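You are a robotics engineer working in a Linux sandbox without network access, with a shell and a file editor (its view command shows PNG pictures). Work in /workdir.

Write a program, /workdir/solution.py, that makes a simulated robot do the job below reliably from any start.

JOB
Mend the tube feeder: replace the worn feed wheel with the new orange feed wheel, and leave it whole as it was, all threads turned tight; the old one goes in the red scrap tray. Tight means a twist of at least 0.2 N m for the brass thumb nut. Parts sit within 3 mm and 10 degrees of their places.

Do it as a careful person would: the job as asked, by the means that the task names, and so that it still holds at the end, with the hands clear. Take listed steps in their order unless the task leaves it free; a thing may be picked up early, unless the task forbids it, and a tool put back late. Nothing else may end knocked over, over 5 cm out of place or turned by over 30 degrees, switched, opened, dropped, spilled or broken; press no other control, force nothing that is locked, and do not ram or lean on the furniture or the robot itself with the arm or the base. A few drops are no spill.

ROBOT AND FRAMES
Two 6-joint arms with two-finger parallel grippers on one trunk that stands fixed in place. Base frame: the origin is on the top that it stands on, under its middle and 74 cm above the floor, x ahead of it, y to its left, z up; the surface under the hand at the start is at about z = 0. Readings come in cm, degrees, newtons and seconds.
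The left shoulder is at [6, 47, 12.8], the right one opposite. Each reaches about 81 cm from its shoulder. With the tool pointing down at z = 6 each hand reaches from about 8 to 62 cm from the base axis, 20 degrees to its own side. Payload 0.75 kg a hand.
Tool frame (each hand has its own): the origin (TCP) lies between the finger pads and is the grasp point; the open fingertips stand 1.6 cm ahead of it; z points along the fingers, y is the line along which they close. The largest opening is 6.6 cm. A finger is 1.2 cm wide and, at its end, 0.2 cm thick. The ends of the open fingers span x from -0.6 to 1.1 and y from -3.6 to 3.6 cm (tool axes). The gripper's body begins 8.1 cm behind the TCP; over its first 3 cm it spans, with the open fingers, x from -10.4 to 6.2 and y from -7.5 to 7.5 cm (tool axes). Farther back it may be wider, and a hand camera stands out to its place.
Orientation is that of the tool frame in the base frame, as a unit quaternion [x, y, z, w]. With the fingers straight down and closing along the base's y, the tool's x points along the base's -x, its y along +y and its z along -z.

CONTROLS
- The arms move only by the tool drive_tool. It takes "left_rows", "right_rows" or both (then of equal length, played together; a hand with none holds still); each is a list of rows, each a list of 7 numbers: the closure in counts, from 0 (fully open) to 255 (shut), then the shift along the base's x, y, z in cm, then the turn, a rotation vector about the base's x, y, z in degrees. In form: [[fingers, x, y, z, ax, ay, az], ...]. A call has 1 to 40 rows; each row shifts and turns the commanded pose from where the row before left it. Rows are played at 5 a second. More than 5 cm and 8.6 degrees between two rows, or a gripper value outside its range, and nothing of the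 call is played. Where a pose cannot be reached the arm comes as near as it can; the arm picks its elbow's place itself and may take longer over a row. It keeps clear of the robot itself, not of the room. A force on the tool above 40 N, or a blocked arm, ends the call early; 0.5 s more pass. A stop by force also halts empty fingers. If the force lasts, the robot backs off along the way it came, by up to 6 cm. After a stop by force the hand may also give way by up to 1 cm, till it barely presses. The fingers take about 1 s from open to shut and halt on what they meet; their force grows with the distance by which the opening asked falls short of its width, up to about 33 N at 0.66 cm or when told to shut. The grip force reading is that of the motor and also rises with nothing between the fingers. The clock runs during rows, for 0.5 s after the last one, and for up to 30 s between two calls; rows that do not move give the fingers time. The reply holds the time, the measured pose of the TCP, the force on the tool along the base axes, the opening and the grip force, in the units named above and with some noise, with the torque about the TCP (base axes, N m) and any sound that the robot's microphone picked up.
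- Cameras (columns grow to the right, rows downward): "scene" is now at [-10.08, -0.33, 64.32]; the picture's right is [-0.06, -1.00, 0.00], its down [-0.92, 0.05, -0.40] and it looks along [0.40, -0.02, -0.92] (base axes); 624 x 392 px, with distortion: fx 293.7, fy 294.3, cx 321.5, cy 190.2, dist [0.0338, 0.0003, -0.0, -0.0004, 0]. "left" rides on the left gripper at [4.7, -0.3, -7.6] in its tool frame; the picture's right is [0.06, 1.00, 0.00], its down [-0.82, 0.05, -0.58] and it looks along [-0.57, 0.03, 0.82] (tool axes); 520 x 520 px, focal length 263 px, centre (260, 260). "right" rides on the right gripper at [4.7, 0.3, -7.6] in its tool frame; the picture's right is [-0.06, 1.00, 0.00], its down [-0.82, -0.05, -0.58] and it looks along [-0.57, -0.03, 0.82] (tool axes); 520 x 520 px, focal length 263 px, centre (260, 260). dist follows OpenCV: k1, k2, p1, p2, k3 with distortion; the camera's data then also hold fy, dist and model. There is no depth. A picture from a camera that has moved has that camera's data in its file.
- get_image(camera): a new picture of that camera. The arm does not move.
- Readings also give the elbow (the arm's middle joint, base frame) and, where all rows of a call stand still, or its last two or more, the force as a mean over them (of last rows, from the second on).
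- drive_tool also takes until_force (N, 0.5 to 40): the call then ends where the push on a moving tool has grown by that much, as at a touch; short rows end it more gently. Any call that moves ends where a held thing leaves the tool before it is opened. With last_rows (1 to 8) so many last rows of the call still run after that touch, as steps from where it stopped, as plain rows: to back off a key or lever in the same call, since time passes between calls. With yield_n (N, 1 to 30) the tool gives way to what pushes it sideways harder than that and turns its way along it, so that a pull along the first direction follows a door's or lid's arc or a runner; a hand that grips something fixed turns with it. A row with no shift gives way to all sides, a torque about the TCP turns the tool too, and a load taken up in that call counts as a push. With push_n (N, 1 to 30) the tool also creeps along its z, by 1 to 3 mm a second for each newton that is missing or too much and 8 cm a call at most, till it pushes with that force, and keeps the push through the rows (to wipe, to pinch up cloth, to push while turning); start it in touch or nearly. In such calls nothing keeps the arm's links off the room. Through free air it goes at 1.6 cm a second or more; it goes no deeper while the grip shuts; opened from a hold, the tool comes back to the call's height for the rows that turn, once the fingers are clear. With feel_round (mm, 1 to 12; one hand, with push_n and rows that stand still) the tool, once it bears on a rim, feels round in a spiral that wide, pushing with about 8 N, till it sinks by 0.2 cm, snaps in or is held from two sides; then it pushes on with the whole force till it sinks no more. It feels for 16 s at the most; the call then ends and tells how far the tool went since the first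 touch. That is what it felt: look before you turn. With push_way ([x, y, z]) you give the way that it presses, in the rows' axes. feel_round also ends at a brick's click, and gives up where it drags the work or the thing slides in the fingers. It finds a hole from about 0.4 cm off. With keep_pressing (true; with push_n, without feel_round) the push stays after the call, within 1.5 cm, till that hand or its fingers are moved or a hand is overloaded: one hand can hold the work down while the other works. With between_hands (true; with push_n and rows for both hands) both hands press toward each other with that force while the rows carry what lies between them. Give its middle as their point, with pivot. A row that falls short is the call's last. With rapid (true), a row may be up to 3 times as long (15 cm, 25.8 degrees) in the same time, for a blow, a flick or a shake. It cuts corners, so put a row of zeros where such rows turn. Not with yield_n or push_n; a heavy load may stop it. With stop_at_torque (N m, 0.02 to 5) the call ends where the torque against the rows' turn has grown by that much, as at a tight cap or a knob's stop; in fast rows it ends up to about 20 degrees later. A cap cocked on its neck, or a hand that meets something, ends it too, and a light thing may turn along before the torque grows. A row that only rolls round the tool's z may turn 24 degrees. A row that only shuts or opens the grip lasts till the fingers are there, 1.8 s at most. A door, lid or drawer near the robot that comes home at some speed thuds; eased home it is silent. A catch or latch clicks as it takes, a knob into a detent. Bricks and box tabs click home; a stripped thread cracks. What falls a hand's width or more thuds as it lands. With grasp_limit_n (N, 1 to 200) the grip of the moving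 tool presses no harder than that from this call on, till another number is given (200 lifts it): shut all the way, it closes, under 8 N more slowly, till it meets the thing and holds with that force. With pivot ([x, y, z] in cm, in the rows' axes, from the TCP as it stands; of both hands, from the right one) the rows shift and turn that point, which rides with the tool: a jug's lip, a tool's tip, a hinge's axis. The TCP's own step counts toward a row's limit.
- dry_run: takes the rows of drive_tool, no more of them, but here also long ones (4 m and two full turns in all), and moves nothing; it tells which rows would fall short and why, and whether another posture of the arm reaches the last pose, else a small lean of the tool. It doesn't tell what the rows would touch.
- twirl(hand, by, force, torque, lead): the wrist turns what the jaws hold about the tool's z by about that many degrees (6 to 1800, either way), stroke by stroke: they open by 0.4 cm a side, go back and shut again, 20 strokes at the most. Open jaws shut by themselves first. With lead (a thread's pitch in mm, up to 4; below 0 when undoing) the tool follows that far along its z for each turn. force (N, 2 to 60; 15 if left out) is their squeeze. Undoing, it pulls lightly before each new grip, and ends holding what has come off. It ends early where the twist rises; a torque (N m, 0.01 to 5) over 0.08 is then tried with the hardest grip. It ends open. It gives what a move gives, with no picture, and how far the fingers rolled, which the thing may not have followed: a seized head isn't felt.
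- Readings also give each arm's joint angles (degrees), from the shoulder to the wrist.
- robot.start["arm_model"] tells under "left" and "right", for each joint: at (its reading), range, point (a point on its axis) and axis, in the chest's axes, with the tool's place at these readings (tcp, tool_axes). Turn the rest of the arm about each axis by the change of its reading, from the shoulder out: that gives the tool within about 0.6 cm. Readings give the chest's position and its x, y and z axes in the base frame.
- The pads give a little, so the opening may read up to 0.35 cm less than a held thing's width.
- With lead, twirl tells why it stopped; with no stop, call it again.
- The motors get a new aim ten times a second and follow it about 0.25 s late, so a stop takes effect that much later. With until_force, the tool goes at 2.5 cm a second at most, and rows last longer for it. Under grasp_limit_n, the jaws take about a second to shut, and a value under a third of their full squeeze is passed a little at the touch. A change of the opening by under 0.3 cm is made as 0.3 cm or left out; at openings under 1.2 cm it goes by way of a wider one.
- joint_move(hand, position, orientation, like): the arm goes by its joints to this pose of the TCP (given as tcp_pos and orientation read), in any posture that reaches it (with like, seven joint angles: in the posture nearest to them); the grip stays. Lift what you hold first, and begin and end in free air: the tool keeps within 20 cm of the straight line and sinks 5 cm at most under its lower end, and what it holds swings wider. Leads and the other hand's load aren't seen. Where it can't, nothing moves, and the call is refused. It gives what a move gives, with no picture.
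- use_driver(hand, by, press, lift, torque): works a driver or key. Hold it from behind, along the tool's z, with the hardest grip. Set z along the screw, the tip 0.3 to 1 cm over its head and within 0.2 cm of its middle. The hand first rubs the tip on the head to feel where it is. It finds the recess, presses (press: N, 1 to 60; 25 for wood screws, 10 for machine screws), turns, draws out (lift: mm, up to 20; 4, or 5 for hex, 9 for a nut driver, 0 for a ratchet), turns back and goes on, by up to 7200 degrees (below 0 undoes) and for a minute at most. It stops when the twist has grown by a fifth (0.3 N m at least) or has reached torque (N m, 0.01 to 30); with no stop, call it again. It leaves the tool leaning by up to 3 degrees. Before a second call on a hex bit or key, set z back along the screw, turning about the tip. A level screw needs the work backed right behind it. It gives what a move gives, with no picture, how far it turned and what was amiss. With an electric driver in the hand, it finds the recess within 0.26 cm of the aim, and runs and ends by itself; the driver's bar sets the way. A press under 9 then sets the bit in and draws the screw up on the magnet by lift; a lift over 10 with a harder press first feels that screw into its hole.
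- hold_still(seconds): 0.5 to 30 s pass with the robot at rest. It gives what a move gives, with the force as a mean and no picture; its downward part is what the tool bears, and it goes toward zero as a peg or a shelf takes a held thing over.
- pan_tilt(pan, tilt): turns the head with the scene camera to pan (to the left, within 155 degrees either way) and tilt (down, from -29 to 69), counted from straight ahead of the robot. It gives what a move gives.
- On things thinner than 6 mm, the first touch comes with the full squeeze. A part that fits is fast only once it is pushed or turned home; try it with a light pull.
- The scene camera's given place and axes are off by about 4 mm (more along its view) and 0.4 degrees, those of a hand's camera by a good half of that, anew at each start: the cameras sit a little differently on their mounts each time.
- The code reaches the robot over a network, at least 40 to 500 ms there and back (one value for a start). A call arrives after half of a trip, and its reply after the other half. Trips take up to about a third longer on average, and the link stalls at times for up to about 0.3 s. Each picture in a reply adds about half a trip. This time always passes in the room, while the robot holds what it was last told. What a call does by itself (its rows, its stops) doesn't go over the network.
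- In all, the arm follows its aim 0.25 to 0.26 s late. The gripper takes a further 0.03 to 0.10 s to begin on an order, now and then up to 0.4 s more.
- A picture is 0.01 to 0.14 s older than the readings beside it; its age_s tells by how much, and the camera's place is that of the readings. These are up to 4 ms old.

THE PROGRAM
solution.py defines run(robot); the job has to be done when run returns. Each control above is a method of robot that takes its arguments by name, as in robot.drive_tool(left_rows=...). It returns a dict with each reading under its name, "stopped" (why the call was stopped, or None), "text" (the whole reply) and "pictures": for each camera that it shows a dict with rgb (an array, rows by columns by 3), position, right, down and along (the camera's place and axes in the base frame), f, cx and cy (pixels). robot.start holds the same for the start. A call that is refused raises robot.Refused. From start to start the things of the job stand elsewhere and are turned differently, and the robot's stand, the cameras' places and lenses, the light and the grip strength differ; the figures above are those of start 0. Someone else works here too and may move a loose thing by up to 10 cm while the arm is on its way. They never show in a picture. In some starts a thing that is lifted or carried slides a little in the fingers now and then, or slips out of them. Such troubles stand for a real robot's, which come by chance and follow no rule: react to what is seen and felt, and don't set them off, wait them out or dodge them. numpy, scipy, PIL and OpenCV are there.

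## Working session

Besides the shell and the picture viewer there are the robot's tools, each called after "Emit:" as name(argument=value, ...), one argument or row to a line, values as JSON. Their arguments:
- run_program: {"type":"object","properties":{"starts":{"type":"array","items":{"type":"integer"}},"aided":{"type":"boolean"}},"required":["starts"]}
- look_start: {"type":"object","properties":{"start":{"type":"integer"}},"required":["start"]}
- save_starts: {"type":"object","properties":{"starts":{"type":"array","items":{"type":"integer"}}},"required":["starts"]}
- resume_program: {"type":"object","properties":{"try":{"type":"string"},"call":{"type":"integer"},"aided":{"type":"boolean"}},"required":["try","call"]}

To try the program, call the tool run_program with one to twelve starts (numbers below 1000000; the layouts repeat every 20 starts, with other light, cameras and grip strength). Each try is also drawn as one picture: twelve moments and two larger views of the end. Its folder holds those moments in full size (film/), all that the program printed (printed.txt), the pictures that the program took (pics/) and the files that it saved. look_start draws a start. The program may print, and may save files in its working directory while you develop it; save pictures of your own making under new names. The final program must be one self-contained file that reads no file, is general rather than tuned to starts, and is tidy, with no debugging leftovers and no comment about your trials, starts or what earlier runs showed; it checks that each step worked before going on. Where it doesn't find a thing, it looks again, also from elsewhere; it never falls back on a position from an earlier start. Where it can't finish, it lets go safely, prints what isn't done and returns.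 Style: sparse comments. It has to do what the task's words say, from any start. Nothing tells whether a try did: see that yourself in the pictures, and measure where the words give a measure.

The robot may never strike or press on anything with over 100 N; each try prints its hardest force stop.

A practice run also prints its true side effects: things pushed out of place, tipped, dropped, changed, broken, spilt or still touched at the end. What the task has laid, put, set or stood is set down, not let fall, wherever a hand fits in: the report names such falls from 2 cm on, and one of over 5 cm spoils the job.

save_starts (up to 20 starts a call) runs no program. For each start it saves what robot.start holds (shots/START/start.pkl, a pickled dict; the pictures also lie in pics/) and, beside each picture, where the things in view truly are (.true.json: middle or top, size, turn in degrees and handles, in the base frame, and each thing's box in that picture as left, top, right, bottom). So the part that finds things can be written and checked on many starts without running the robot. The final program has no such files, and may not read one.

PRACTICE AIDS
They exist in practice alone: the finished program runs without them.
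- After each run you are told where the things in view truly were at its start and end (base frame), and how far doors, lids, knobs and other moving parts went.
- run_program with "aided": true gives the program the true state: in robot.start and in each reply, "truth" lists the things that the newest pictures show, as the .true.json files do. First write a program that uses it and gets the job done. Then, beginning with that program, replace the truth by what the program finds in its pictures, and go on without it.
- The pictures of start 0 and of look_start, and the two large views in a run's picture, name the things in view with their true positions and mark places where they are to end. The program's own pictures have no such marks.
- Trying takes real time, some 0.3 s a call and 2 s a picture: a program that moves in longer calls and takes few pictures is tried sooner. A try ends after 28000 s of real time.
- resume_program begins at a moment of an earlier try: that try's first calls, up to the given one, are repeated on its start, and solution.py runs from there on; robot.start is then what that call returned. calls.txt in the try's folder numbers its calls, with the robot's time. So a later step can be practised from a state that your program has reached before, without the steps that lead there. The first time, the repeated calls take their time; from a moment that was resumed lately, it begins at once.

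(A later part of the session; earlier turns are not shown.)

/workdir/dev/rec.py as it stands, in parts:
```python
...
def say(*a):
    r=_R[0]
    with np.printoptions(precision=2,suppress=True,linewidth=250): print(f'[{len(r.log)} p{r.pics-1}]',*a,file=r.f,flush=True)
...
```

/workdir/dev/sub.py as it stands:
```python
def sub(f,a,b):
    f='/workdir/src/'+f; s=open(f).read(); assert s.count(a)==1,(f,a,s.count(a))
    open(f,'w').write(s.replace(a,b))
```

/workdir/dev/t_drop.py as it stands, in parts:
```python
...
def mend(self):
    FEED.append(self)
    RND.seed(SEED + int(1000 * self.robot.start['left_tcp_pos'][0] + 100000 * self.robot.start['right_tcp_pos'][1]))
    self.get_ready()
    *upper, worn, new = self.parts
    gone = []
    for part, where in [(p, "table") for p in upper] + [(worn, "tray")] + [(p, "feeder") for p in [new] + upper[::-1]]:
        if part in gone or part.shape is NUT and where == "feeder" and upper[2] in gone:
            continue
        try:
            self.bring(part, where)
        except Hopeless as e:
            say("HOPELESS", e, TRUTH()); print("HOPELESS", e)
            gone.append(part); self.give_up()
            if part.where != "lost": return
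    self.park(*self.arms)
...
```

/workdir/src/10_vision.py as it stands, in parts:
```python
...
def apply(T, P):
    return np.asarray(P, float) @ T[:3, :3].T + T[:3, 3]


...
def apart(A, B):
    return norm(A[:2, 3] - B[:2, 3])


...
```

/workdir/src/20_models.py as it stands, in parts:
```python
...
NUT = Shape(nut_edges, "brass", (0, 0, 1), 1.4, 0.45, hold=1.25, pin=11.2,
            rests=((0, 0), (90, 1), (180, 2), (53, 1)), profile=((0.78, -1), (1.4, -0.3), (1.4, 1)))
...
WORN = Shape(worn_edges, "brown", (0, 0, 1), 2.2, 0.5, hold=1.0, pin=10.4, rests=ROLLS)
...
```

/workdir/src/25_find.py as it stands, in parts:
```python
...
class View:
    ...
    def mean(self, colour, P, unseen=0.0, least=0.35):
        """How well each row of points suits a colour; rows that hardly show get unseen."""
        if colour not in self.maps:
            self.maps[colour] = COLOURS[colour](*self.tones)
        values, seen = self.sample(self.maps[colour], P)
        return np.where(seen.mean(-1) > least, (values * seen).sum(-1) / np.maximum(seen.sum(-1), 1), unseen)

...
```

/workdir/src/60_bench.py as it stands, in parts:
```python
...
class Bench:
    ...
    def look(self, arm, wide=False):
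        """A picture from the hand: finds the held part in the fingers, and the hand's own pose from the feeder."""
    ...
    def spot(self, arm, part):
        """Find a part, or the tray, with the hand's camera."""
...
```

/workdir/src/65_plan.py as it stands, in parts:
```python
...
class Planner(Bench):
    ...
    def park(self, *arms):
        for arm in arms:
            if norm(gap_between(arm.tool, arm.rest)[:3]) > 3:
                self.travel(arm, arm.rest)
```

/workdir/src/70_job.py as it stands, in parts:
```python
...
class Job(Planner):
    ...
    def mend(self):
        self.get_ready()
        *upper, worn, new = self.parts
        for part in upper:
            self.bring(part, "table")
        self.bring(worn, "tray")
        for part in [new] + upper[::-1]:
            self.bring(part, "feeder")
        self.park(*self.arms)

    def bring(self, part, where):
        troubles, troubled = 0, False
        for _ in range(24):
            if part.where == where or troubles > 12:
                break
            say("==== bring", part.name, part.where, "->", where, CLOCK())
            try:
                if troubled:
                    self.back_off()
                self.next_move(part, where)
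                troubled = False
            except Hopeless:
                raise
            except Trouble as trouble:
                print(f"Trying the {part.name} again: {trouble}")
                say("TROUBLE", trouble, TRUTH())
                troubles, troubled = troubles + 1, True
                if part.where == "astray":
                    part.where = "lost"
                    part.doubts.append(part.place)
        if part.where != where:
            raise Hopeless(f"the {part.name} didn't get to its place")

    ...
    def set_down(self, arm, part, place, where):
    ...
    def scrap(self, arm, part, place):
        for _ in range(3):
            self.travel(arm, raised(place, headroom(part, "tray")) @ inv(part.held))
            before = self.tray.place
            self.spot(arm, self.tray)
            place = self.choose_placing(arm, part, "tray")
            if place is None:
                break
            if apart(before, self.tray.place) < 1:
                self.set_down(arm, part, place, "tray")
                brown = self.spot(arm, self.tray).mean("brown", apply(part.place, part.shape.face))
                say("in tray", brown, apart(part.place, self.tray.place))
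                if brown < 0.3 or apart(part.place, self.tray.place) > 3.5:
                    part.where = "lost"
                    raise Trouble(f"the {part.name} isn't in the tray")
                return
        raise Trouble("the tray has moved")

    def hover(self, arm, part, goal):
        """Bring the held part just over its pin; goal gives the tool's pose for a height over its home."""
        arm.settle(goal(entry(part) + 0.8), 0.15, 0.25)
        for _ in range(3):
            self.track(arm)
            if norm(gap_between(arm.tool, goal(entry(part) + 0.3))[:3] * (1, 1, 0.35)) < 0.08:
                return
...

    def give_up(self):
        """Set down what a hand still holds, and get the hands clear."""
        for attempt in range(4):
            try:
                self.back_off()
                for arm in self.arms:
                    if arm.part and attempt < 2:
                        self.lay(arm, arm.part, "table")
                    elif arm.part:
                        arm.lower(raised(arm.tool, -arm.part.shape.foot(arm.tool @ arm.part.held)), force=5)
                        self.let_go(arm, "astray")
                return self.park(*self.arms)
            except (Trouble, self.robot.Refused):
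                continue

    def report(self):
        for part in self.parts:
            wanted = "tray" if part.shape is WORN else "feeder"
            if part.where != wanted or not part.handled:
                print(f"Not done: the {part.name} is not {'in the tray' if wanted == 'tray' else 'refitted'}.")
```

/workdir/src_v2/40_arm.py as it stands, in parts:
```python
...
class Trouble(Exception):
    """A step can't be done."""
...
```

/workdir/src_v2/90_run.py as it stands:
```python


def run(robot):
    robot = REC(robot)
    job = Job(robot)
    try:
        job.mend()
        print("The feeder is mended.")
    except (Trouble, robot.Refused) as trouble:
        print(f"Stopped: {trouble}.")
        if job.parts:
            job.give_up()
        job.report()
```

```bash
cd /workdir && cat src/40_arm.py src/50_room.py; sed -n 1,60p src/10_vision.py
```

```text
# ---------------------------------------------------------------- one arm

class Trouble(Exception):
    """A step can't be done."""


class Slipped(Trouble):
    """The held part has left the fingers."""


class Hopeless(Trouble):
    """Trying again won't help."""


def counts(width):
    return int(round(np.interp(width, (0, 1.0, 1.9, 3.0, 4.0, 5.0, 6.6), (255, 220, 180, 140, 100, 60, 0))))


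class Arm:
    """Moves by true poses: joint offsets are learnt from pictures, sag and friction are fed forward."""

    PLAY = np.array([0.24, 0.62, 0.38, 0.08, 0.04, 0.22])
    REACH = 59.8

    def __init__(self, robot, side):
        self.robot, self.side = robot, side
        self.sign = 1 if side == "left" else -1
        self.chain = Chain(robot.start, side)
        self.grip = 0
        self.error = np.zeros(12)
        self.local = np.square([0.3, 0.3, 0.2, 0.4, 0.4, 0.4])
        self.doubt = np.diag(np.r_[np.square([1.5, 0.6, 0.8, 3, 3, 3]), self.local])
        self.mount = self.part = self.way_in = None
        self.rest = upright((20, 35 * self.sign, 26), 0)
        self.take(robot.start)
        self.last_seen = self.read
        self.slack, self.sag = np.zeros(6), np.array([0, -0.5, -0.75, 0, 0, 0])
        self.aim = self.chain.forward(self.q + self.sag)[0]
        if norm(turn_of(self.aim[:3, :3] @ DOWN.T)) < 3:
            self.aim[:3, :3] = DOWN
        self.sag = self.chain.solve(self.aim, self.q)[0] - self.q

    def take(self, reply):
        side = self.side
        self.read = pose(reply[side + "_tcp_pos"], Rotation.from_quat(reply[side + "_orientation"]).as_matrix())
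        self.q = self.chain.solve(self.read, np.array(reply[side + "_joint angles"])[self.chain.used])[0]
        self.width = reply[side + "_gripper_width"]
        self.drag, self.push = norm(reply[side + "_force"][:2]), reply[side + "_force"][2]
        self.twist = -float(np.dot(reply[side + "_torque"], self.read[:3, 2]))

    def touches(self):
        return abs(self.push) > 6.5 or self.drag > 14

    def true_at(self, q):
        return moved(self.chain.forward(q + self.error[:6])[0], self.error[6:])

    @property
    def tool(self):
        return self.true_at(self.q)

    def bearing(self, p):
        return np.degrees(np.arctan2(*(p - self.chain.shoulder)[1::-1]))

    def heading(self, T):
        """The tool's yaw, counted within the wrist's range."""
        middle = self.bearing(T[:3, 3])
        return middle + wrap(yaw_of(T) - middle)

    @property
    def yaw(self):
        return self.heading(self.tool)

    def stretch(self, T):
        return norm(apply(T, (0, 0, -20)) - self.chain.shoulder)

    def within(self, T):
        """The pose, drawn toward the shoulder as far as it needs to be reached."""
        way = (self.chain.shoulder - T[:3, 3]) * (1, 1, 0)
        while self.stretch(T) > self.REACH:
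            T = pose(0.2 * way / norm(way)) @ T
        return T

    def aloft(self, T, z):
        """A pose at that height over T; a tool that leans far is upright there."""
        S = raised(T, z - T[2, 3])
        return self.within(upright(S[:3, 3], yaw_of(T)) if lean_of(T) > 25 and z > T[2, 3] + 4 else S)

    def joints_for(self, T, near):
        q, ok = self.chain.solve(moved(T, -self.error[6:]), near + self.error[:6])
        q = q - self.error[:6]
        return q, ok and bool(((q > self.chain.limits[:, 0] + 1) & (q < self.chain.limits[:, 1] - 1)).all())

    def learn(self, seen, noise):
        """Take in a tool pose seen in a picture, with its covariance."""
        step = gap_between(self.last_seen, self.read)
        travel = norm(step[:3]) + norm(step[3:]) / 20
        self.last_seen = self.read
        self.doubt[6:, 6:] += np.diag(self.local) * min(0.002 + travel / 100, 0.3)
        H = np.hstack([self.chain.forward(self.q)[1], np.eye(6)])
        K = self.doubt @ H.T @ np.linalg.inv(H @ self.doubt @ H.T + noise)
        start = self.error.copy()
        for _ in range(3):
            self.error = start + K @ (gap_between(self.tool, seen) + H @ (self.error - start))
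        self.doubt = self.doubt - K @ H @ self.doubt

    def send(self, rows, free=False, **options):
        """Play rows and keep track of the commanded pose; returns why they were cut short, if they were."""
        before, stopped = self.q, None
        for i in range(0, len(rows), 40):
            part = [[int(row[0]), *map(float, row[1:])] for row in rows[i:i + 40]]
            reply = self.robot.drive_tool(**{self.side + "_rows": part}, **options)
            self.take(reply)
            self.grip = part[-1][0]
            for row in part:
                self.aim = moved(self.aim, np.array(row[1:]))
            stopped = reply["stopped"] or ("out of reach" if "out of reach" in reply["text"] else None)
            if stopped:
                self.aim = self.chain.forward(self.q + self.sag)[0]
                break
        lag, step = self.chain.solve(self.aim, self.q)[0] - self.q, self.q - before
        self.slack = np.clip(lag - self.sag, -self.PLAY, self.PLAY)
        if free and not stopped and not self.touches():
            self.slack += 0.7 * (np.sign(self.slack) * self.PLAY - self.slack) * (step * np.sign(self.slack) > 0.1)
            self.sag = lag - self.slack
        if stopped and "left the tool" in stopped:
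            raise Slipped("it slipped out of the fingers")
        return stopped

    def jaw_rows(self, width):
        return [[counts(width), 0, 0, 0, 0, 0, 0]]

    def roll_rows(self, width, by, rise=0.0):
        """Rows that turn the wrist's last joint alone."""
        n = int(abs(by) / 23.5) + 1
        return [[counts(width), *(-self.aim[:3, 2] * rise / n), *(-self.aim[:3, 2] * by / n)]] * n

    def rise_rows(self, width, by):
        n = int(abs(by) / 0.5) + 1
        return [[counts(width), *(-self.aim[:3, 2] * by / n), 0, 0, 0]] * n

    def jaws(self, width):
        self.send(self.jaw_rows(width) * 2)

    def between(self, A, B, step):
        spin = self.heading(B) - self.heading(A)
        gap = gap_between(moved(A, np.r_[0, 0, 0, spin * Z]), B)
        n = int(max(norm(gap[:3]) / step, (abs(spin) + norm(gap[3:])) / 7.5)) + 1
        return [moved(moved(A, np.r_[0, 0, 0, spin * s * Z]), gap * s) for s in np.arange(1, n + 1) / n]

    def commands(self, goals, step):
        """The poses to ask for, so as to go along straight lines through true poses; None where out of reach."""
        path, q = [], self.q
        for A, B in zip([self.tool, *goals], goals):
            for T in self.between(A, B, step):
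                q, ok = self.joints_for(T, q)
                if not ok:
                    return None
                path.append(q)
            path.append(q)
        q, slack, poses = self.q, self.slack, []
        for i, goal in enumerate(path):
            ahead = path[min(i + 2, len(path) - 1)] - q
            slack = slack + (np.sign(ahead) * self.PLAY - slack) * np.clip(np.abs(ahead) / 0.06, 0, 1)
            poses.append(self.chain.forward(goal + self.sag + slack)[0])
            q = goal
        return poses

    def can(self, *goals):
        poses = self.commands(goals, 4)
        if poses is None:
            return False
        poses = poses[::-(len(poses) // 40 + 1)][::-1]
        rows = [[self.grip, *map(float, gap_between(A, B))] for A, B in zip([self.aim] + poses, poses)]
        try:
            return "every row is in reach" in self.robot.dry_run(**{self.side + "_rows": rows})["text"]
        except self.robot.Refused:
            return False

    def glide(self, *goals, step=2.5, free=True):
        poses = self.commands(goals, step)
        if poses is None:
            raise Trouble(f"the {self.side} arm can't reach {goals[-1][:3, 3].round(1)}")
        rows = []
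        for A, B in zip([self.aim] + poses, poses):
            gap = gap_between(A, B)
            parts = int(max(norm(gap[:3]) / 4.8, norm(gap[3:]) / 8.4)) + 1
            rows += [[self.grip, *(gap / parts)]] * parts
        stopped = self.send(rows, free)
        if stopped:
            raise Trouble(f"the {self.side} arm was stopped: {stopped}")

    def settle(self, goal, near=0.06, height=0.15, tries=6, free=True):
        for _ in range(tries):
            gap = gap_between(self.tool, goal)
            if norm(gap[:2]) < near and abs(gap[2]) < height and norm(gap[3:]) < 0.8:
                return
            if self.push > 6.5:
                goal, gap[2] = raised(goal, max(-gap[2], 0) + 0.15), height
            self.glide(raised(goal, -gap[2]) if abs(gap[2]) < 0.7 * height else goal, step=0.8, free=free)

    def lower(self, goal, beyond=0.5, step=0.4, force=7):
        """Go down toward goal till the tool bears on something; returns how far over the goal it rests."""
        asked = self.tool[2, 3] - goal[2, 3]
        while asked > -beyond:
            asked = max(asked - step, -beyond)
            self.glide(raised(goal, asked), step=0.3, free=False)
            left = self.tool[2, 3] - goal[2, 3]
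            say("  lower", round(asked, 2), round(left, 2), self.push, gap_between(goal, self.tool)[:2])
            if left - asked > 0.6 or left - asked > 0.25 and self.push > force:
                break
        return self.tool[2, 3] - goal[2, 3]

    def relax(self):
        self.glide(self.tool, free=False)

    def comes_up(self):
        """Pull lightly on what the fingers hold, and go back if it stays."""
        start, asked = self.tool[2, 3], 0.0
        for by in [0.8] + [0.3] * 8:
            self.send(self.rise_rows(0, by) + self.jaw_rows(0))
            asked += by
            say("  pull", round(asked, 2), round(self.tool[2, 3] - start, 2), self.push, self.width)
            if self.tool[2, 3] - start > 0.55:
                return True
            if self.push < -16:
                break
        self.send(self.rise_rows(0, -min(asked, 1.2)))
        return False

    def grips(self, width):
        return abs(self.width - width + 0.1) < 0.4

    def picture(self):
        pic = Picture(self.robot.get_image(camera=self.side)["pictures"][self.side])
        if self.mount is None:
            given = inv(self.read) @ pic.given
            fit = fit_edges(pic, inv(given), lambda eye: finger_edges(self.width), (8, 5, 3, 2, 1, 0.7),
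                            (0.2, 0.2, 0.25, 0.15, 0.15, 0.15), pose(given[:3, 3]))
            say("mount", self.side, round(fit.share, 2), gap_between(given, inv(fit.pose)))
            if fit.share < 0.5:
                raise Trouble(f"the {self.side} camera doesn't show the fingers clearly")
            self.mount = inv(fit.pose)
        mask_fingers(pic, self.mount, self.width)
        return pic


# ---------------------------------------------------------------- room to move

class Block:
    """A prism with rounded corners that stands on the table; it may lean toward its x (cm a cm)."""

    def __init__(self, T, half, radius, top, lean=0.0):
        T, self.top = level(T, 0), top
        a = np.radians(np.arange(0, 360, 30))
        n = np.c_[np.cos(a), np.sin(a)]
        planes = np.vstack([np.c_[n, -lean * n[:, 0], -np.abs(n) @ half[:2] - radius], (0, 0, 1, -top)])
        self.planes = planes / norm(planes[:, :3], axis=1, keepdims=True) @ inv(T)
        foot = np.c_[np.sign(n + 1e-6) * half[:2] + radius * n, 0 * a]
        self.hull = apply(T, np.vstack([foot, foot + (lean * top, 0, top)]))


def clearance(points, blocks):
    """The least distance from each set of points to the blocks."""
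    each = [(points @ block.planes[:, :3].T + block.planes[:, 3]).max(-1).min(-1) for block in blocks]
    return np.min(each, 0)


@lru_cache
def hand_points(width):
    """Points over the gripper, in the tool's axes."""
    points = []
    for h in (-1.6, -0.6, 0.5, 1.7, 3, 4.5, 6, 7.5):
        near, far, thick = (np.interp(h, (-1.6, 4.5), ends) for ends in ((-0.1, -2.8), (0.9, 2.6), (0.25, 2.8)))
        points += [(x, side * (width / 2 + y), -h) for side in (1, -1) for y in (0, thick)
                   for x in np.linspace(near, far, 2 if h < 0 else 4)]
    for xs, ys, hs in (((-3, 2.5), (-7.5, 7.5), (8, 10.3)), ((4, 6.2), (-1.2, 1.2), (7.5, 9.5)),
                       ((-10.6, -4), (-2.2, 2.2), (9.5, 14)), ((-4, 4), (-4, 4), (15, 23))):
        xs, ys = (np.linspace(a, b, int((b - a) / 2.6) + 2) for a, b in (xs, ys))
        points += [(x, y, -h) for x in xs for y in ys for h in hs]
    return np.array(points)


def clears(tool, width, floor, tips):
    """Whether the hand is over a floor, with its fingertips at least that high."""
    points = hand_points(width)
    return (apply(tool, points)[:, 2] - floor > np.interp(-points[:, 2], (-1.6, 6), (tips, 0.7))).all()


def robot_blocks(arms):
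    blocks = [Block(pose(), (0, 0), radius, top) for radius, top in ((5.1, 4), (4.7, 6.5), (3.2, 10.3))]
    blocks.append(Block(pose(2.5 * X), (0, 0), 1.7, 55, -0.24))
    for arm in arms:
        T = pose(arm.chain.shoulder)
        blocks += [Block(T, (0, 0), 11, 0.8), Block(T, (0, 0), 8.5, 18), Block(pose(-14 * X) @ T, (8, 6), 0, 7)]
    return blocks


def feeder_blocks(T, good):
    sizes = [(0, 0, (4.5, 11.8), 0, PLATE), (0, 0, (4.15, 9.66), 0, DECK), (7.5, -4.5, (3.5, 2.1), 0, 4.5),
             (0, good, (0, 0), 2.2, 7.6), (0, good, (0, 0), 1.0, 9.2)]
    sizes += [(x, y, (0, 0), 0.65, 1.25) for x, y, _ in rectangle(3.61, 10.91, 0)]
    for s in (1, -1):
        sizes += [(3.5 * s, 0, (0.6, 0.45), 0, 7.0), (0, POST * s, (0, 0), 0.8, 11.2), (0, SHAFT * s, (0, 0), 0.5, 10.4)]
    return [Block(T @ pose((x, y, 0)), *size) for x, y, *size in sizes]


class Part:
    """place: its pose when it lies, on a floor of that height; held: its pose in the tool's axes.

    where: feeder (at home), pin (loose on it), hand, tray, table (upright on it), astray (lying otherwise),
    unseen (not in the last scene picture) or lost.
    missed: the tool's poses in grasps that failed; doubts: places where it seemed to lie but wasn't got.
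    """

    def __init__(self, name, shape, home=None, where="feeder"):
        self.name, self.shape, self.home, self.where = name, shape, home, where
        self.place = self.held = None
        self.floor, self.handled, self.missed, self.doubts = 0.0, False, [], []

    @property
    def span(self):
        return self.shape.span(self.held)

    @property
    def hull(self):
        return apply(self.place, self.shape.hull)

    def blocks(self):
        shape = self.shape
        if shape is TRAY:
            walls = [wall for s in (1, -1) for wall in ((5.35 * s, 0, (0.15, 6.5), 0, 3), (0, 6.35 * s, (5.5, 0.15), 0, 3))]
            return [Block(self.place @ pose((x, y, 0)), *size) for x, y, *size in [(0, 0, (5.5, 6.5), 0, TRAY_FLOOR)] + walls]
        spread = shape.half[2] * np.sin(np.radians(tilt_of(self.place)))
        return [Block(self.place, shape.half, shape.radius + spread, self.hull[:, 2].max())]


def whole_feeder(good):
    """The parts in the order in which they come off."""
    return [Part("left thumb nut", NUT, (0, POST, 11.3)), Part("right thumb nut", NUT, (0, -POST, 11.3)),
            Part("bridge", BRIDGE, (0, 0, 9.8)), Part("spacer", SPACER, (0, -good, 8.4)), Part("worn wheel", WORN, (0, -good, 6.6))]
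"""Mends the tube feeder: nuts, bridge and spacer off, the worn wheel into the tray, the new wheel on, all back."""
from collections import namedtuple
from functools import lru_cache
from itertools import chain, product

import cv2
import numpy as np
from scipy.spatial.transform import Rotation

X, Y, Z = np.eye(3)
DOWN = np.diag([-1.0, 1.0, -1.0])
norm = np.linalg.norm


def turn(degrees):
    return Rotation.from_rotvec(np.radians(degrees)).as_matrix()


def turn_of(R):
    return np.degrees(Rotation.from_matrix(R).as_rotvec())


def pose(p=(0, 0, 0), R=np.eye(3)):
    T = np.eye(4)
    T[:3, :3], T[:3, 3] = R, p
    return T


def inv(T):
    return pose(-T[:3, :3].T @ T[:3, 3], T[:3, :3].T)


def apply(T, P):
    return np.asarray(P, float) @ T[:3, :3].T + T[:3, 3]


def wrap(angle, period=360.0):
    return (angle + period / 2) % period - period / 2


def yaw_of(T):
    return np.degrees(np.arctan2(-T[0, 1], T[1, 1]))


def tilt_of(T):
    return np.degrees(np.arccos(np.clip(T[2, 2], -1, 1)))


def lean_of(tool):
    return 180 - tilt_of(tool)


def spun(T, degrees):
    return T @ pose(R=turn(degrees * Z))


def raised(T, by):
    return pose(by * Z) @ T
```

```bash
cd /workdir && cat src/25_find.py; diff src_v2/70_job.py src/70_job.py | head -150
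```

```text
# ---------------------------------------------------------------- finding things on the table

BENCH, WHOLE_BENCH = ((-4, 52), (-48, 48)), ((-10, 62), (-80, 80))


def grid(xs, ys, step, z=0.0):
    x, y = np.meshgrid(np.arange(*xs, step), np.arange(*ys, step))
    return np.c_[x.ravel(), y.ravel(), np.full(x.size, z)]


def places_for(shape, floor=0.0, area=BENCH):
    return grid(*area, 0.6 if shape.half[1] else 0.3, floor)


def around(places, T, radius):
    return places if T is None else places[norm(places[:, :2] - T[:2, 3], axis=1) < radius]


class View:
    """A picture with the camera's best known pose, and its colours against the table's."""

    def __init__(self, pic, cam):
        self.pic, self.cam = pic, cam
        logs = np.log(pic.soft + 8)
        tones = np.dstack([logs[..., 0] - logs[..., 1], logs[..., 1] - logs[..., 2], logs[..., 1]])
        samples, seen = self.sample(tones, grid(*BENCH, 1.0))
        samples = samples[seen & (abs(samples[:, 1]) < 0.3)]
        teal = samples[samples[:, 0] < np.percentile(samples[:, 0], 20) + 0.08] if len(samples) else tones[0]
        self.tones = np.moveaxis(tones - np.median(teal, 0), 2, 0)
        self.maps, self.free = {}, pic.free

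    def sample(self, image, P):
        Q = apply(inv(self.cam), P)
        uv = self.pic.pixels(Q)
        u, v = (np.clip(np.rint(uv[..., i]), 0, image.shape[1 - i] - 1).astype(int) for i in (0, 1))
        return image[v, u], (self.pic.free[v, u] > 0) & (Q[..., 2] > 2)

    def mean(self, colour, P, unseen=0.0, least=0.35):
        """How well each row of points suits a colour; rows that hardly show get unseen."""
        if colour not in self.maps:
            self.maps[colour] = COLOURS[colour](*self.tones)
        values, seen = self.sample(self.maps[colour], P)
        return np.where(seen.mean(-1) > least, (values * seen).sum(-1) / np.maximum(seen.sum(-1), 1), unseen)

    def hide(self, hulls):
        """Leave out what these hulls cover, in place of what was left out before."""
        self.pic.free = self.free.copy()
        for hull in hulls:
            mask_out(self.pic, inv(self.cam), hull, 1)

    def stands_out(self, shape, ring, anywhere):
        bare = self.mean("table", ring, 0.5)
        return np.maximum(bare, 0.7 * (1 - self.mean(shape.colour, ring, 0.4))) if anywhere else bare

    def scan(self, shape, places, anywhere=False):
        """The likeliest upright poses of a thing on these places, by colour; anywhere: not just on the bare table."""
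        places = places + shape.half[2] * Z
        inner = shape.face if shape.half[1] == 0 else shape.face[::4] * (0.5, 0.1, 1)
        places = places[self.mean(shape.colour, places[:, None] + inner) > 0.3]
        yaws = np.arange(0, 180, 5.0) if shape.half[1] else [0.0]
        scores = np.zeros((len(places), len(yaws)))
        for k, yaw in enumerate(yaws):
            face, ring = (places[:, None] + points @ turn(yaw * Z).T for points in (shape.face, shape.ring))
            scores[:, k] = self.mean(shape.colour, face) * self.stands_out(shape, ring, anywhere)
        found = []
        while len(found) < 3 + anywhere and scores.size and scores.max() > 0.2:
            i, k = np.unravel_index(scores.argmax(), scores.shape)
            near = norm(places - places[i], axis=1) < shape.width * 0.7
            peak = near & (scores[:, k] > scores[i, k] - 0.04)
            found.append(pose(places[peak].mean(0), turn(yaws[k] * Z)))
            scores[near] = 0
        return found

    def fit(self, edges, T, slack, centre=pose()):
        fit = fit_edges(self.pic, inv(self.cam) @ T, edges, slack=slack, centre=centre)
        return fit._replace(pose=self.cam @ fit.pose)

    def locate(self, shape, T, slack, reach=0.15):
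        """Fit a thing that is within about reach (cm) of a pose; slack is in base axes."""
        px = self.pic.f[0] / norm(T[:3, 3] - self.cam[:3, 3])
        spreads = [s for s in (14, 10, 7, 4, 2.5, 1.5) if s < reach * px] + [1, 0.7]
        fit = shape.fit(self.pic, inv(self.cam) @ T, spreads, slack, pose(R=T[:3, :3].T))
        return fit._replace(pose=self.cam @ fit.pose)

    def find(self, shape, places, last=None):
        """The fit of a thing that stands upright on the table, on one of these places or where it was; or None."""
        best, found = 0.0, None
        starts = self.scan(shape, places)
        if shape is TRAY:
            starts += [spun(T, 90) for T in starts]
        if shape is BRIDGE:
            starts += [T @ pose(y * Y) for T in starts[:1] for y in (-1.2, -0.6, 0.6, 1.2)]
        for T in starts + ([] if last is None else [level(last, shape.half[2])]):
            fit = self.locate(shape, T, (0.7, 0.7, 0.25, 1, 1, 10), 0.9 if shape is TRAY else 0.42)
            score = self.mean(shape.colour, apply(fit.pose, shape.face)) * self.mean("table", apply(fit.pose, shape.ring), 0.5)
            say("  find", shape.colour, round(score, 2), round(fit.share, 2), int(fit.count), fit.pose[:3, 3], round(yaw_of(fit.pose), 1))
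            if fit.share > 0.7 and fit.count > 45:
                score = max(score, 0.31)
            if score > 0.3 and fit.share > 0.42 and score * fit.share > best:
                best, found = score * fit.share, fit._replace(pose=shape.plain(level(fit.pose), T if last is None else last))
        return found

    def merit(self, shape, fit):
        colour = max(self.mean(shape.colour, apply(fit.pose, shape.face - depth * Z)) for depth in (0, 0.7))
        return fit.share * (min(fit.count, 120) / 80) ** 0.3 * ramp(colour, -0.5, 0.6)

    def shown(self, shape, fit):
        """The share of a thing's edges that nothing hides."""
        T = inv(self.cam) @ fit.pose
        E = shape.edges(inv(T)[:3, 3])
        return len(project_edges(self.pic, T, E)[0]) / len(E)

    def find_fallen(self, shape, places, floor, last=None):
        """The best fit of a thing that lies in any posture on one of these places, or as it did; or None."""
        eye, starts = self.cam[:3, 3], []
        for T in self.scan(shape, places, anywhere=True):
            ray = T[:3, 3] + shape.half[2] * Z - eye
            for R in shape.postures():
                S = shape.stood(T @ pose(R=R), floor)
                starts.append(pose(eye + ray * (S[2, 3] + 0.4 - eye[2]) / ray[2] - 0.4 * Z, S[:3, :3]))
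        if last is not None:
            starts.append(shape.stood(last, floor))
        fits = [self.locate(shape, T, (0.7, 0.7, 0.25, 1, 1, 15), 0.42) for T in starts]
        fits = sorted(fits, key=lambda fit: -self.merit(shape, fit))[:3]
        if not fits:
            return None
        leaning = [self.locate(shape, fit.pose, (0.7, 0.7, 0.5, 15, 15, 15), 0.42) for fit in fits]
        say("  fallen", shape.colour, floor, ' '.join('%.2f/%.2f/%d/%d' % (self.merit(shape, f), f.share, f.count, tilt_of(f.pose)) for f in fits + leaning), fits[0].pose[:3, 3])
        leaning = max(leaning, key=lambda fit: self.merit(shape, fit))
        best = leaning if self.merit(shape, leaning) > self.merit(shape, fits[0]) + 0.08 else fits[0]
        stayed = last is not None and apart(best.pose, last) < 0.6
        return best if self.merit(shape, best) > (0.33 if stayed else 0.47) else None

    def leaflet(self):
        up = SHEET[3] - SHEET[0]
        inside = np.array([(0, y, 0) + s * up for y in (-20, -10, 0, 10, 20) for s in (0.03, 0.3, 0.6)])
        outside = np.array([(-1.5, y, 0) for y in np.linspace(-20, 20, 9)] + [(1, y, 2) for y in (-22.5, -22.5, 22.5, 22.5)])
        places, found = grid((10, 75), (-45, 45), 1.0), []
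        for yaw in range(-45, 46, 3):
            a, b = (places[:, None] + points @ turn(yaw * Z).T for points in (inside, outside))
            scores = self.mean("pale", a) * self.mean("table", b)
            found.append((scores.max(), pose(places[scores.argmax()], turn(yaw * Z))))
        found = [T for score, T in sorted(found, key=lambda x: -x[0])[:12] if score > 0.4]
        if not found:
            return None
        return level(best_of(self.fit(leaflet_edges, T, (1.5, 1.5, 0.2, 0.5, 0.5, 3)) for T in found).pose, 0)
258,260c258,260
<                 brown = self.look(arm)[0].mean("brown", apply(part.place, part.shape.face))
<                 say("in tray", brown)
<                 if brown < 0.3:
---
>                 brown = self.spot(arm, self.tray).mean("brown", apply(part.place, part.shape.face))
>                 say("in tray", brown, apart(part.place, self.tray.place))
>                 if brown < 0.3 or apart(part.place, self.tray.place) > 3.5:
```

```bash
cd /workdir && cat > /tmp/e1.py <<'EOF'
exec(open('/workdir/dev/sub.py').read())
f='src/70_job.py'
sub(f,'''                self.set_down(arm, part, place, "tray")
                brown = self.spot(arm, self.tray).mean("brown", apply(part.place, part.shape.face))
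                say("in tray", brown, apart(part.place, self.tray.place))
                if brown < 0.3 or apart(part.place, self.tray.place) > 3.5:
                    part.where = "lost"
                    raise Trouble(f"the {part.name} isn't in the tray")
                return
        raise Trouble("the tray has moved")
''','''                self.set_down(arm, part, place, "tray")
                return self.check_scrap(arm, part)
        raise Trouble("the tray has moved")

    def check_scrap(self, arm, part):
        try:
            brown = self.look(arm)[0].mean("brown", apply(part.place, part.shape.face))
            self.spot(arm, self.tray)
            say("in tray", brown, apart(part.place, self.tray.place))
            if brown < 0.3 or apart(part.place, self.tray.place) > 3.5:
                raise Trouble(f"the {part.name} isn't in the tray")
        except Trouble:
            part.where = "lost"
            raise
''')
sub(f,'''        for part in upper:
            self.bring(part, "table")
        self.bring(worn, "tray")
        for part in [new] + upper[::-1]:
            self.bring(part, "feeder")
        self.park(*self.arms)
''','''        steps = [(part, "table") for part in upper] + [(worn, "tray")] + [(part, "feeder") for part in [new] + upper[::-1]]
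        for part, where in steps:
            try:
                self.bring(part, where)
            except Hopeless as trouble:
                if part.where != "lost" or part.shape not in (NUT, WORN):
                    raise
                print(f"Going on without the {part.name}: {trouble}.")
                self.get_clear()
        self.park(*self.arms)
''')
sub(f,'''            except Trouble as trouble:
                print(f"Trying the {part.name} again: {trouble}")''','''            except (Trouble, self.robot.Refused) as trouble:
                print(f"Trying the {part.name} again: {trouble}.")''')
sub(f,'def give_up(self):','def get_clear(self):')
sub(f,'''        for part in self.parts:
            wanted = "tray" if part.shape is WORN else "feeder"
            if part.where != wanted or not part.handled:
                print(f"Not done: the {part.name} is not {'in the tray' if wanted == 'tray' else 'refitted'}.")
''','''        left = [part for part in self.parts if part.where != ("tray" if part.shape is WORN else "feeder")]
        for part in left:
            print(f"Not done: the {part.name} is not {'in the tray' if part.shape is WORN else 'fitted'}.")
        print("The feeder is mended." if self.parts and not left else "The job is not done.")
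''')
f='src/90_run.py'
sub(f,'''        job.mend()
        print("The feeder is mended.")
''','''        job.mend()
''')
sub(f,'''            job.give_up()
        job.report()''','''            job.get_clear()
    job.report()''')
sub('dev/t_drop.py','self.give_up()','self.get_clear()')
EOF
python3 /tmp/e1.py && ./build.sh dev/rec.py && cat src/90_run.py && sed -n 60,294p src/10_vision.py
```

```text
Traceback (most recent call last):
  File "/tmp/e1.py", line 3, in <module>
    sub(f,'''                self.set_down(arm, part, place, "tray")
    ~~~^^^^^^^^^^^^^^^^^^^^^^^^^^^^^^^^^^^^^^^^^^^^^^^^^^^^^^^^^^^^^
  File "<string>", line 2, in sub
FileNotFoundError: [Errno 2] No such file or directory: '/workdir/src/src/70_job.py'
```

```bash
cd /workdir && cat src/20_models.py src/30_kin.py
```

```text
# ---------------------------------------------------------------- shapes (cm)

BRIGHT, DARK, PLAIN = (0.33, 0.33, 0.33), (-0.33, -0.33, -0.33), (0, 0, 0)
METAL, BLACK = (0.7, 0.15, 0.15), (0, -0.5, -0.5)
ORANGE, BRASS, RED = (0.8, 0, -0.8), (0.5, 0.3, -0.8), (0.6, -0.4, -0.4)

FINGER = np.array([(0.91, 0.02, 1.64), (-0.08, 0.0, 1.55), (-2.6, 0.7, -5.3), (1.95, 2.6, -3.85)])
FINGER_HULLS = ([(0.91, 0, 1.66), (-0.1, 0, 1.58), (-2.8, 0.7, -5.8), (-2.2, 0.6, -6.6), (2.1, 0.8, -4.0), (2.1, 3.0, -4.6), (-2.5, 3, -6)],
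                [(2.15, 0.7, -3.7), (2.15, 3.9, -3.7), (2.6, 0.7, -4.6), (2.6, 3.9, -4.6), (-2.8, 0.7, -6.0), (-2.8, 6, -6.0), (-2.8, 0.7, -7), (1.5, 0.7, -7), (1.5, 6, -6.5)])


def finger_edges(width):
    rows = []
    for side in (1, -1):
        near, far, knee, heel = (FINGER + (0, width / 2, 0)) * (1, side, 1)
        rows += [line(near + 0.1 * (far - near), near + 0.9 * (far - near), side * Y, DARK, 0.12),
                 line(far + 0.03 * (knee - far), far + 0.8 * (knee - far), side * Y, DARK, 0.2),
                 line(near + 0.03 * (heel - near), near + 0.7 * (heel - near), -X, DARK, 0.17)]
    return np.vstack(rows)


def mask_out(pic, T, points, margin):
    Q = apply(T, points)
    a, b = Q[Q[:, 2] > 1][:, None], Q[Q[:, 2] <= 1]
    if not len(a):
        return
    cuts = a + (b - a) * (a[..., 2:] - 1) / (a[..., 2:] - b[:, 2:])
    hull = cv2.convexHull(np.rint(pic.pixels(np.vstack([a[:, 0], cuts.reshape(-1, 3)]))).astype(np.int32))
    cv2.fillConvexPoly(pic.free, hull, 0)
    cv2.polylines(pic.free, [hull], True, 0, 2 * margin)


def mask_fingers(pic, mount, width):
    for side in (1, -1):
        for hull in FINGER_HULLS:
            mask_out(pic, inv(mount), (np.array(hull) + (0, width / 2, 0)) * (1, side, 1), 4)


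# The feeder's frame: origin on the table under its middle, y along the bridge, the motor toward +x.
POST, SHAFT, DECK, PLATE = 8.0, 2.3, 5.0, 0.77
MIDDLE = pose(6 * Z)
BODY = [((-4.15, -9.66, 4.6), (4.15, 9.66, DECK)), ((-4, -9.5, 0), (4, 9.5, 4.7)), ((4, -6.4, 0.5), (11, -2.6, 4.3)),
        ((2.9, -0.38, 5), (4.1, 0.38, 6.3)), ((-4.1, -0.38, 5), (-2.9, 0.38, 6.3))]


def feeder_edges(eye, good, parts):
    """good: the y of the wheel that stays; parts: the loose parts that are on the feeder."""
    rows = [polygon(rectangle(4.153, 9.665, DECK), METAL), flanks((6, -4.5, 2.37), (9.5, -4.5, 2.37), 2.08, eye, BLACK),
            circle((0, good, 7.6), 2.2, ORANGE), flanks((0, good, 7.7), (0, good, 9.1), 1.0, eye, DARK, 0.15)]
    corners = np.array(rectangle(4.51, 11.81, 0.0))
    for a, b in zip(corners, np.roll(corners, -1, 0)):
        inward = np.cross(Z, b - a) / norm(b - a)
        rows.append(line(a, b, Z, BLACK) if (eye - a) @ inward < 0 else line(a + PLATE * Z, b + PLATE * Z, inward, BLACK))
    rows += [polygon(hexagon(np.array(p), 0.63), BRIGHT, 0.2) for p in rectangle(3.61, 10.91, 1.19)]
    boxes, rods = list(BODY), [(0, good, 2.17, 5.6, 7.6), (0, good, 1.0, 7.6, 9.2)]
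    for s in (1, -1):
        rows += [flanks((3.5 * s - 0.5, 0, 6.54), (3.5 * s + 0.5, 0, 6.54), 0.44, eye, BRASS, 0.2),
                 flanks((0, POST * s, 5.2), (0, POST * s, 9.2), 0.79, eye, PLAIN)]
        rods.append((0, POST * s, 0.78, DECK, 9.3))
    for part in parts:
        x, y, z = part.home if part.where == "feeder" else (*part.home[:2], part.place[2, 3])
        if part.shape is BRIDGE:
            boxes.append(((-1.37, -9.46, z - 0.5), (1.37, 9.46, z + 0.5)))
            if not part.handled:
                rows.append(polygon(rectangle(1.366, 9.462, 10.3), PLAIN))
        elif part.shape is NUT:
            if part.where == "feeder":
                rows += [circle((x, y, z + 1), 1.352, BRASS), circle((x, y, z + 1), 0.493, DARK, 20)]
            rods += [(x, y, 1.35, z - 0.3, z + 1), (x, y, 0.8, z - 1, z - 0.3)]
        else:
            rods.append((x, y, part.shape.radius - 0.03, z - part.shape.half[2], z + part.shape.half[2]))
    E = np.vstack(rows)
    return E[~hidden(E[:, :3], eye, boxes, rods)]


def edge_on(eye):
    return abs(eye[2]) < 0.37 * norm(eye)


def drum(eye, radius, foot, top, tint, rim=None, n=48):
    """The outline of a cylinder along z and the rim of the end that faces the eye, unless that is seen edge on."""
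    rows = [flanks(foot * Z, top * Z, radius, eye, tint, 0.15)]
    for z, facing in ((top, eye[2] > top), (foot, eye[2] < foot)):
        E = circle(z * Z, rim or radius, tint, n)
        near = ((eye - E[:, :3]) * E[:, 6:9]).sum(1) < 0
        if facing:
            E[near, 9:] = 0
        rows.append(E if facing and not edge_on(eye) else E[near])
    return np.vstack(rows)


def nut_edges(eye):
    rods = [(0, 0, 1.35, -0.3, 1.0), (0, 0, 0.77, -1.0, -0.2)]
    head = drum(eye, 1.39, -0.3, 1.0, BRASS, 1.36)
    on_neck = hidden(head[:, :3], 2 * head[:, :3] - eye, rods=rods[1:]) & (head[:, 2] < -0.29)
    E = [head[~on_neck], drum(eye, 0.78, -1.0, -0.3, BRASS if eye[2] > 0 or edge_on(eye) else PLAIN, n=24)]
    if not edge_on(eye):
        E.append(circle(np.sign(eye[2]) * Z, 0.493, DARK, 24))
    E = np.vstack(E)
    return E[~hidden(E[:, :3], eye, rods=rods)]


def spacer_edges(eye):
    E = [drum(eye, 1.0, -0.8, 0.8, DARK, 0.98, 40)]
    if not edge_on(eye):
        E.append(circle(np.sign(eye[2]) * 0.8 * Z, 0.5, PLAIN, 20))
    return np.vstack(E)


def wheel_edges(eye, tint=ORANGE):
    E = [drum(eye, 2.2, -1.0, 1.0, tint, 2.18, 64)]
    if not edge_on(eye):
        E.append(circle(np.sign(eye[2]) * Z, 1.2, (0, 0.3, 0.7), 40))
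    return np.vstack(E)


def worn_edges(eye):
    return wheel_edges(eye, BLACK)


def bore_turn(pic, T):
    """How far a wheel's six-sided bore is turned from having its flats toward x."""
    x, y = np.meshgrid(*2 * [np.arange(-1.2, 1.21, 0.03)])
    face = pic.colours(pic.pixels(apply(T, np.dstack([x, y, np.full_like(x, np.sign(inv(T)[2, 3]))])))).mean(2)
    gy, gx = np.gradient(cv2.GaussianBlur(face, (0, 0), 0.7))
    slopes = (gx + 1j * gy)[(np.hypot(x, y) < 1.0) & (np.hypot(x, y) > 0.45) & (gx * x + gy * y > 0)]
    return np.degrees(np.angle((abs(slopes) ** 2 * np.exp(6j * np.angle(slopes))).sum())) / 6


def bridge_edges(eye):
    corners = np.array(rectangle(1.38, 9.48, 0.5))
    rows = [polygon(corners, PLAIN, 0.25)] + [circle((0, y, 0.5), 0.55, PLAIN, 24) for y in (-POST, -SHAFT, SHAFT, POST)]
    return np.vstack(rows)


TRAY_FLOOR = 0.4


def tray_edges(eye):
    corners = np.array(rectangle(5.5, 6.5, 1.5))
    sides = [(a, b, np.cross(Z, b - a) / norm(b - a)) for a, b in zip(corners, np.roll(corners, -1, 0))]
    return np.vstack([line(0.9 * a + 0.1 * b, 0.1 * a + 0.9 * b, inward, RED) for a, b, inward in sides])


# The leaflet's frame: origin in the middle of its lower edge, y along that edge; it leans toward +x.
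SHEET = np.array([(0, 21, 0), (0, -21, 0), (13.4, -21, 26.5), (13.4, 21, 26.5)])


def leaflet_edges(eye):
    middle = SHEET.mean(0)
    return np.vstack([line(a, b, (middle - (a + b) / 2) / 15, BRIGHT, 0.6) for a, b in zip(SHEET, np.roll(SHEET, -1, 0))])


def ramp(value, low, high):
    return np.clip((value - low) / (high - low), 0, 1)


# How well a pixel suits a thing, from its log colour against the table's: redder, yellower, lighter.
COLOURS = {
    "table": lambda r, y, l: ramp(abs(r), 0.2, 0.12) * ramp(abs(y), 0.14, 0.07),
    "other": lambda r, y, l: np.maximum(ramp(abs(r), 0.1, 0.18), ramp(abs(y), 0.07, 0.14)),
    "orange": lambda r, y, l: ramp(r, 0.3, 0.5) * ramp(y, 0.14, 0.28) * ramp(y - r, 0.3, 0.1) * ramp(r + l, -0.1, 0.1),
    "brown": lambda r, y, l: ramp(r, 0.2, 0.35) * ramp(y, 0.03, 0.12) * ramp(y - r, 0.1, -0.05) * ramp(r + l, 0.35, 0.1),
    "brass": lambda r, y, l: ramp(r, 0.1, 0.2) * ramp(y - 0.6 * r + 0.5 * np.maximum(l - 0.2, 0), 0.05, 0.25),
    "red": lambda r, y, l: ramp(r, 0.4, 0.65) * ramp(y - 0.2 * r, 0.1, 0),
    "black": lambda r, y, l: ramp(l, -0.25, -0.55) * ramp(r, 0.05, 0.13) * ramp(r, 0.55, 0.4) * ramp(abs(y), 0.25, 0.15),
    "pale": lambda r, y, l: ramp(r, 0.08, 0.17) * ramp(r, 0.55, 0.4) * ramp(abs(y), 0.25, 0.15) * ramp(l, -0.5, -0.2),
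}


def outline(half, radius, z, gap):
    """Points round a rectangle with rounded corners, about gap apart."""
    points = []
    for k, corner in enumerate(rectangle(*half[:2], z)):
        a = np.radians(90 * k + np.linspace(0, 90, int(radius / gap * 1.6) + 2))
        points.append(corner + radius * np.c_[np.cos(a), np.sin(a), 0 * a])
    points = np.vstack(points)
    return np.vstack([np.linspace(a, b, int(np.ceil(norm(b - a) / gap - 1e-6)), endpoint=False)
                      for a, b in zip(points, np.roll(points, -1, 0))])


class Shape:
    """A prism with rounded corners.

    hold: how far over its middle the TCP takes it; pin: the top of its pin;
    rests: the tilts at which it lies still, each with the number of new grips that bring it upright from there;
    radii: how far round its last place it is looked for; straight edges fit even after a shift along them.
    """

    def __init__(self, edges, colour, half, radius, face, period=0, hold=0.0, pin=0.0, rests=((0, 0),), profile=None):
        self.edges, self.colour, self.half, self.radius = edges, colour, np.array(half, float), radius
        self.period, self.hold, self.pin, self.rests = period, hold, pin, dict(rests)
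        self.width = 2 * (half[0] + radius)
        self.reversible = profile is None
        self.radii = (12,) if half[1] else (1.5, 12)
        gap = 0.6 + 0.12 * half[1]
        self.face = outline(np.maximum(self.half - face, 0), max(radius - face, 0), half[2], gap)
        self.ring = outline(half, radius + 0.5 + 0.5 * half[2], 0, 1.3 * gap)
        self.hull = np.vstack([outline(half, r, z, 1.2) for r, z in profile or ((radius, -half[2]), (radius, half[2]))])

    def fit(self, pic, T, spreads, slack, centre=pose()):
        fit = fit_edges(pic, T, self.edges, spreads, slack, centre)
        return fit._replace(pose=spun(fit.pose, bore_turn(pic, fit.pose))) if self is WHEEL else fit

    def span(self, held):
        """Its width between the fingers."""
        return self.width if abs(held[1, 2]) < 0.7 else 2 * self.half[2]

    def foot(self, T):
        return apply(T, self.hull)[:, 2].min()

    def stood(self, T, floor):
        return raised(T, floor - self.foot(T))

    def postures(self):
        full = 180 if self.reversible else 360
        return [turn(yaw * Z) @ turn(tilt * Y) for tilt in self.rests if tilt < full
                for yaw in (range(0, full, 20) if tilt % 180 else [0])]

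    def plain(self, T, last):
        """Of the poses that look like T, the one nearest to last; a tilted one has its y level."""
        if self.reversible and T[:3, 2] @ last[:3, 2] < 0:
            T = T @ pose(R=turn(180 * Y))
        tilt, yaw = tilt_of(T), np.degrees(np.arctan2(T[1, 2], T[0, 2]))
        change = wrap(yaw_of(T) - yaw_of(last), self.period) if self.period else 0
        if abs(wrap(tilt, 180)) < (3 if self.half[1] else 7):
            tilt, yaw = 0 if self.reversible or tilt < 90 else 180, yaw_of(last) + change
        elif self.half[1]:
            return spun(T, yaw_of(last) + change - yaw_of(T))
        return pose(T[:3, 3], turn(yaw * Z) @ turn(tilt * Y))


ROLLS = ((0, 0), (180, 0), (90, 1))
NUT = Shape(nut_edges, "brass", (0, 0, 1), 1.4, 0.45, hold=1.25, pin=11.2,
            rests=((0, 0), (90, 1), (180, 2), (53, 1)), profile=((0.78, -1), (1.4, -0.3), (1.4, 1)))
BRIDGE = Shape(bridge_edges, "pale", (1.4, 9.5, 0.5), 0, 0.5, period=180, hold=1.4, pin=11.2)
SPACER = Shape(spacer_edges, "black", (0, 0, 0.8), 1.0, 0.35, hold=1.1, pin=10.4, rests=ROLLS)
WORN = Shape(worn_edges, "brown", (0, 0, 1), 2.2, 0.5, hold=1.0, pin=10.4, rests=ROLLS)
WHEEL = Shape(wheel_edges, "orange", (0, 0, 1), 2.2, 0.5, period=60, hold=1.0, pin=10.4, rests=ROLLS)
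TRAY = Shape(tray_edges, "red", (4.5, 5.5, 1.5), 1.0, 0.7, period=180)
FEEDER = Shape(None, "other", (4.15, 9.66, 2.5), 0, 0.6, period=180)
FEEDER.ring = outline((4.5, 11.8), 1.5, -1, 2.0)


# ---------------------------------------------------------------- arm geometry

class Chain:
    def __init__(self, start, side):
        model = start["arm_model"][side]
        self.used = [i for i, (low, high) in enumerate(model["range"]) if high > low]
        self.at, self.limits, self.points, axes = (
            np.array(model[key], float)[self.used] for key in ("at", "range", "point", "axis"))
        self.axes = axes / norm(axes, axis=1, keepdims=True)
        self.chest = pose(start["chest position"])
        u, _, v = np.linalg.svd(np.array(model["tool_axes"]).T)
        self.tool = pose(model["tcp"], u @ v)
        self.shoulder = apply(self.chest, self.points[1])

    def forward(self, q):
        """The tool's pose and its change for a degree of each joint."""
        T, axes, points = self.chest, [], []
        for axis, point, R in zip(self.axes, self.points, turn(self.axes * (q - self.at)[:, None])):
            axes.append(T[:3, :3] @ axis)
            points.append(apply(T, point))
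            T = T @ pose(point - R @ point, R)
        T = T @ self.tool
        return T, np.vstack([np.radians(np.cross(axes, T[:3, 3] - np.array(points))).T, np.array(axes).T])

    def solve(self, goal, q):
        """The joint angles near q for a pose, and whether they reach it."""
        q = np.array(q, float)
        for _ in range(40):
            T, J = self.forward(q)
            gap = gap_between(T, goal)
            if norm(gap) < 1e-3:
                return q, True
            step = np.linalg.solve(J.T @ J + 1e-5 * np.eye(6), J.T @ gap)
            q += step * min(1, 20 / np.abs(step).max())
        return q, False
```

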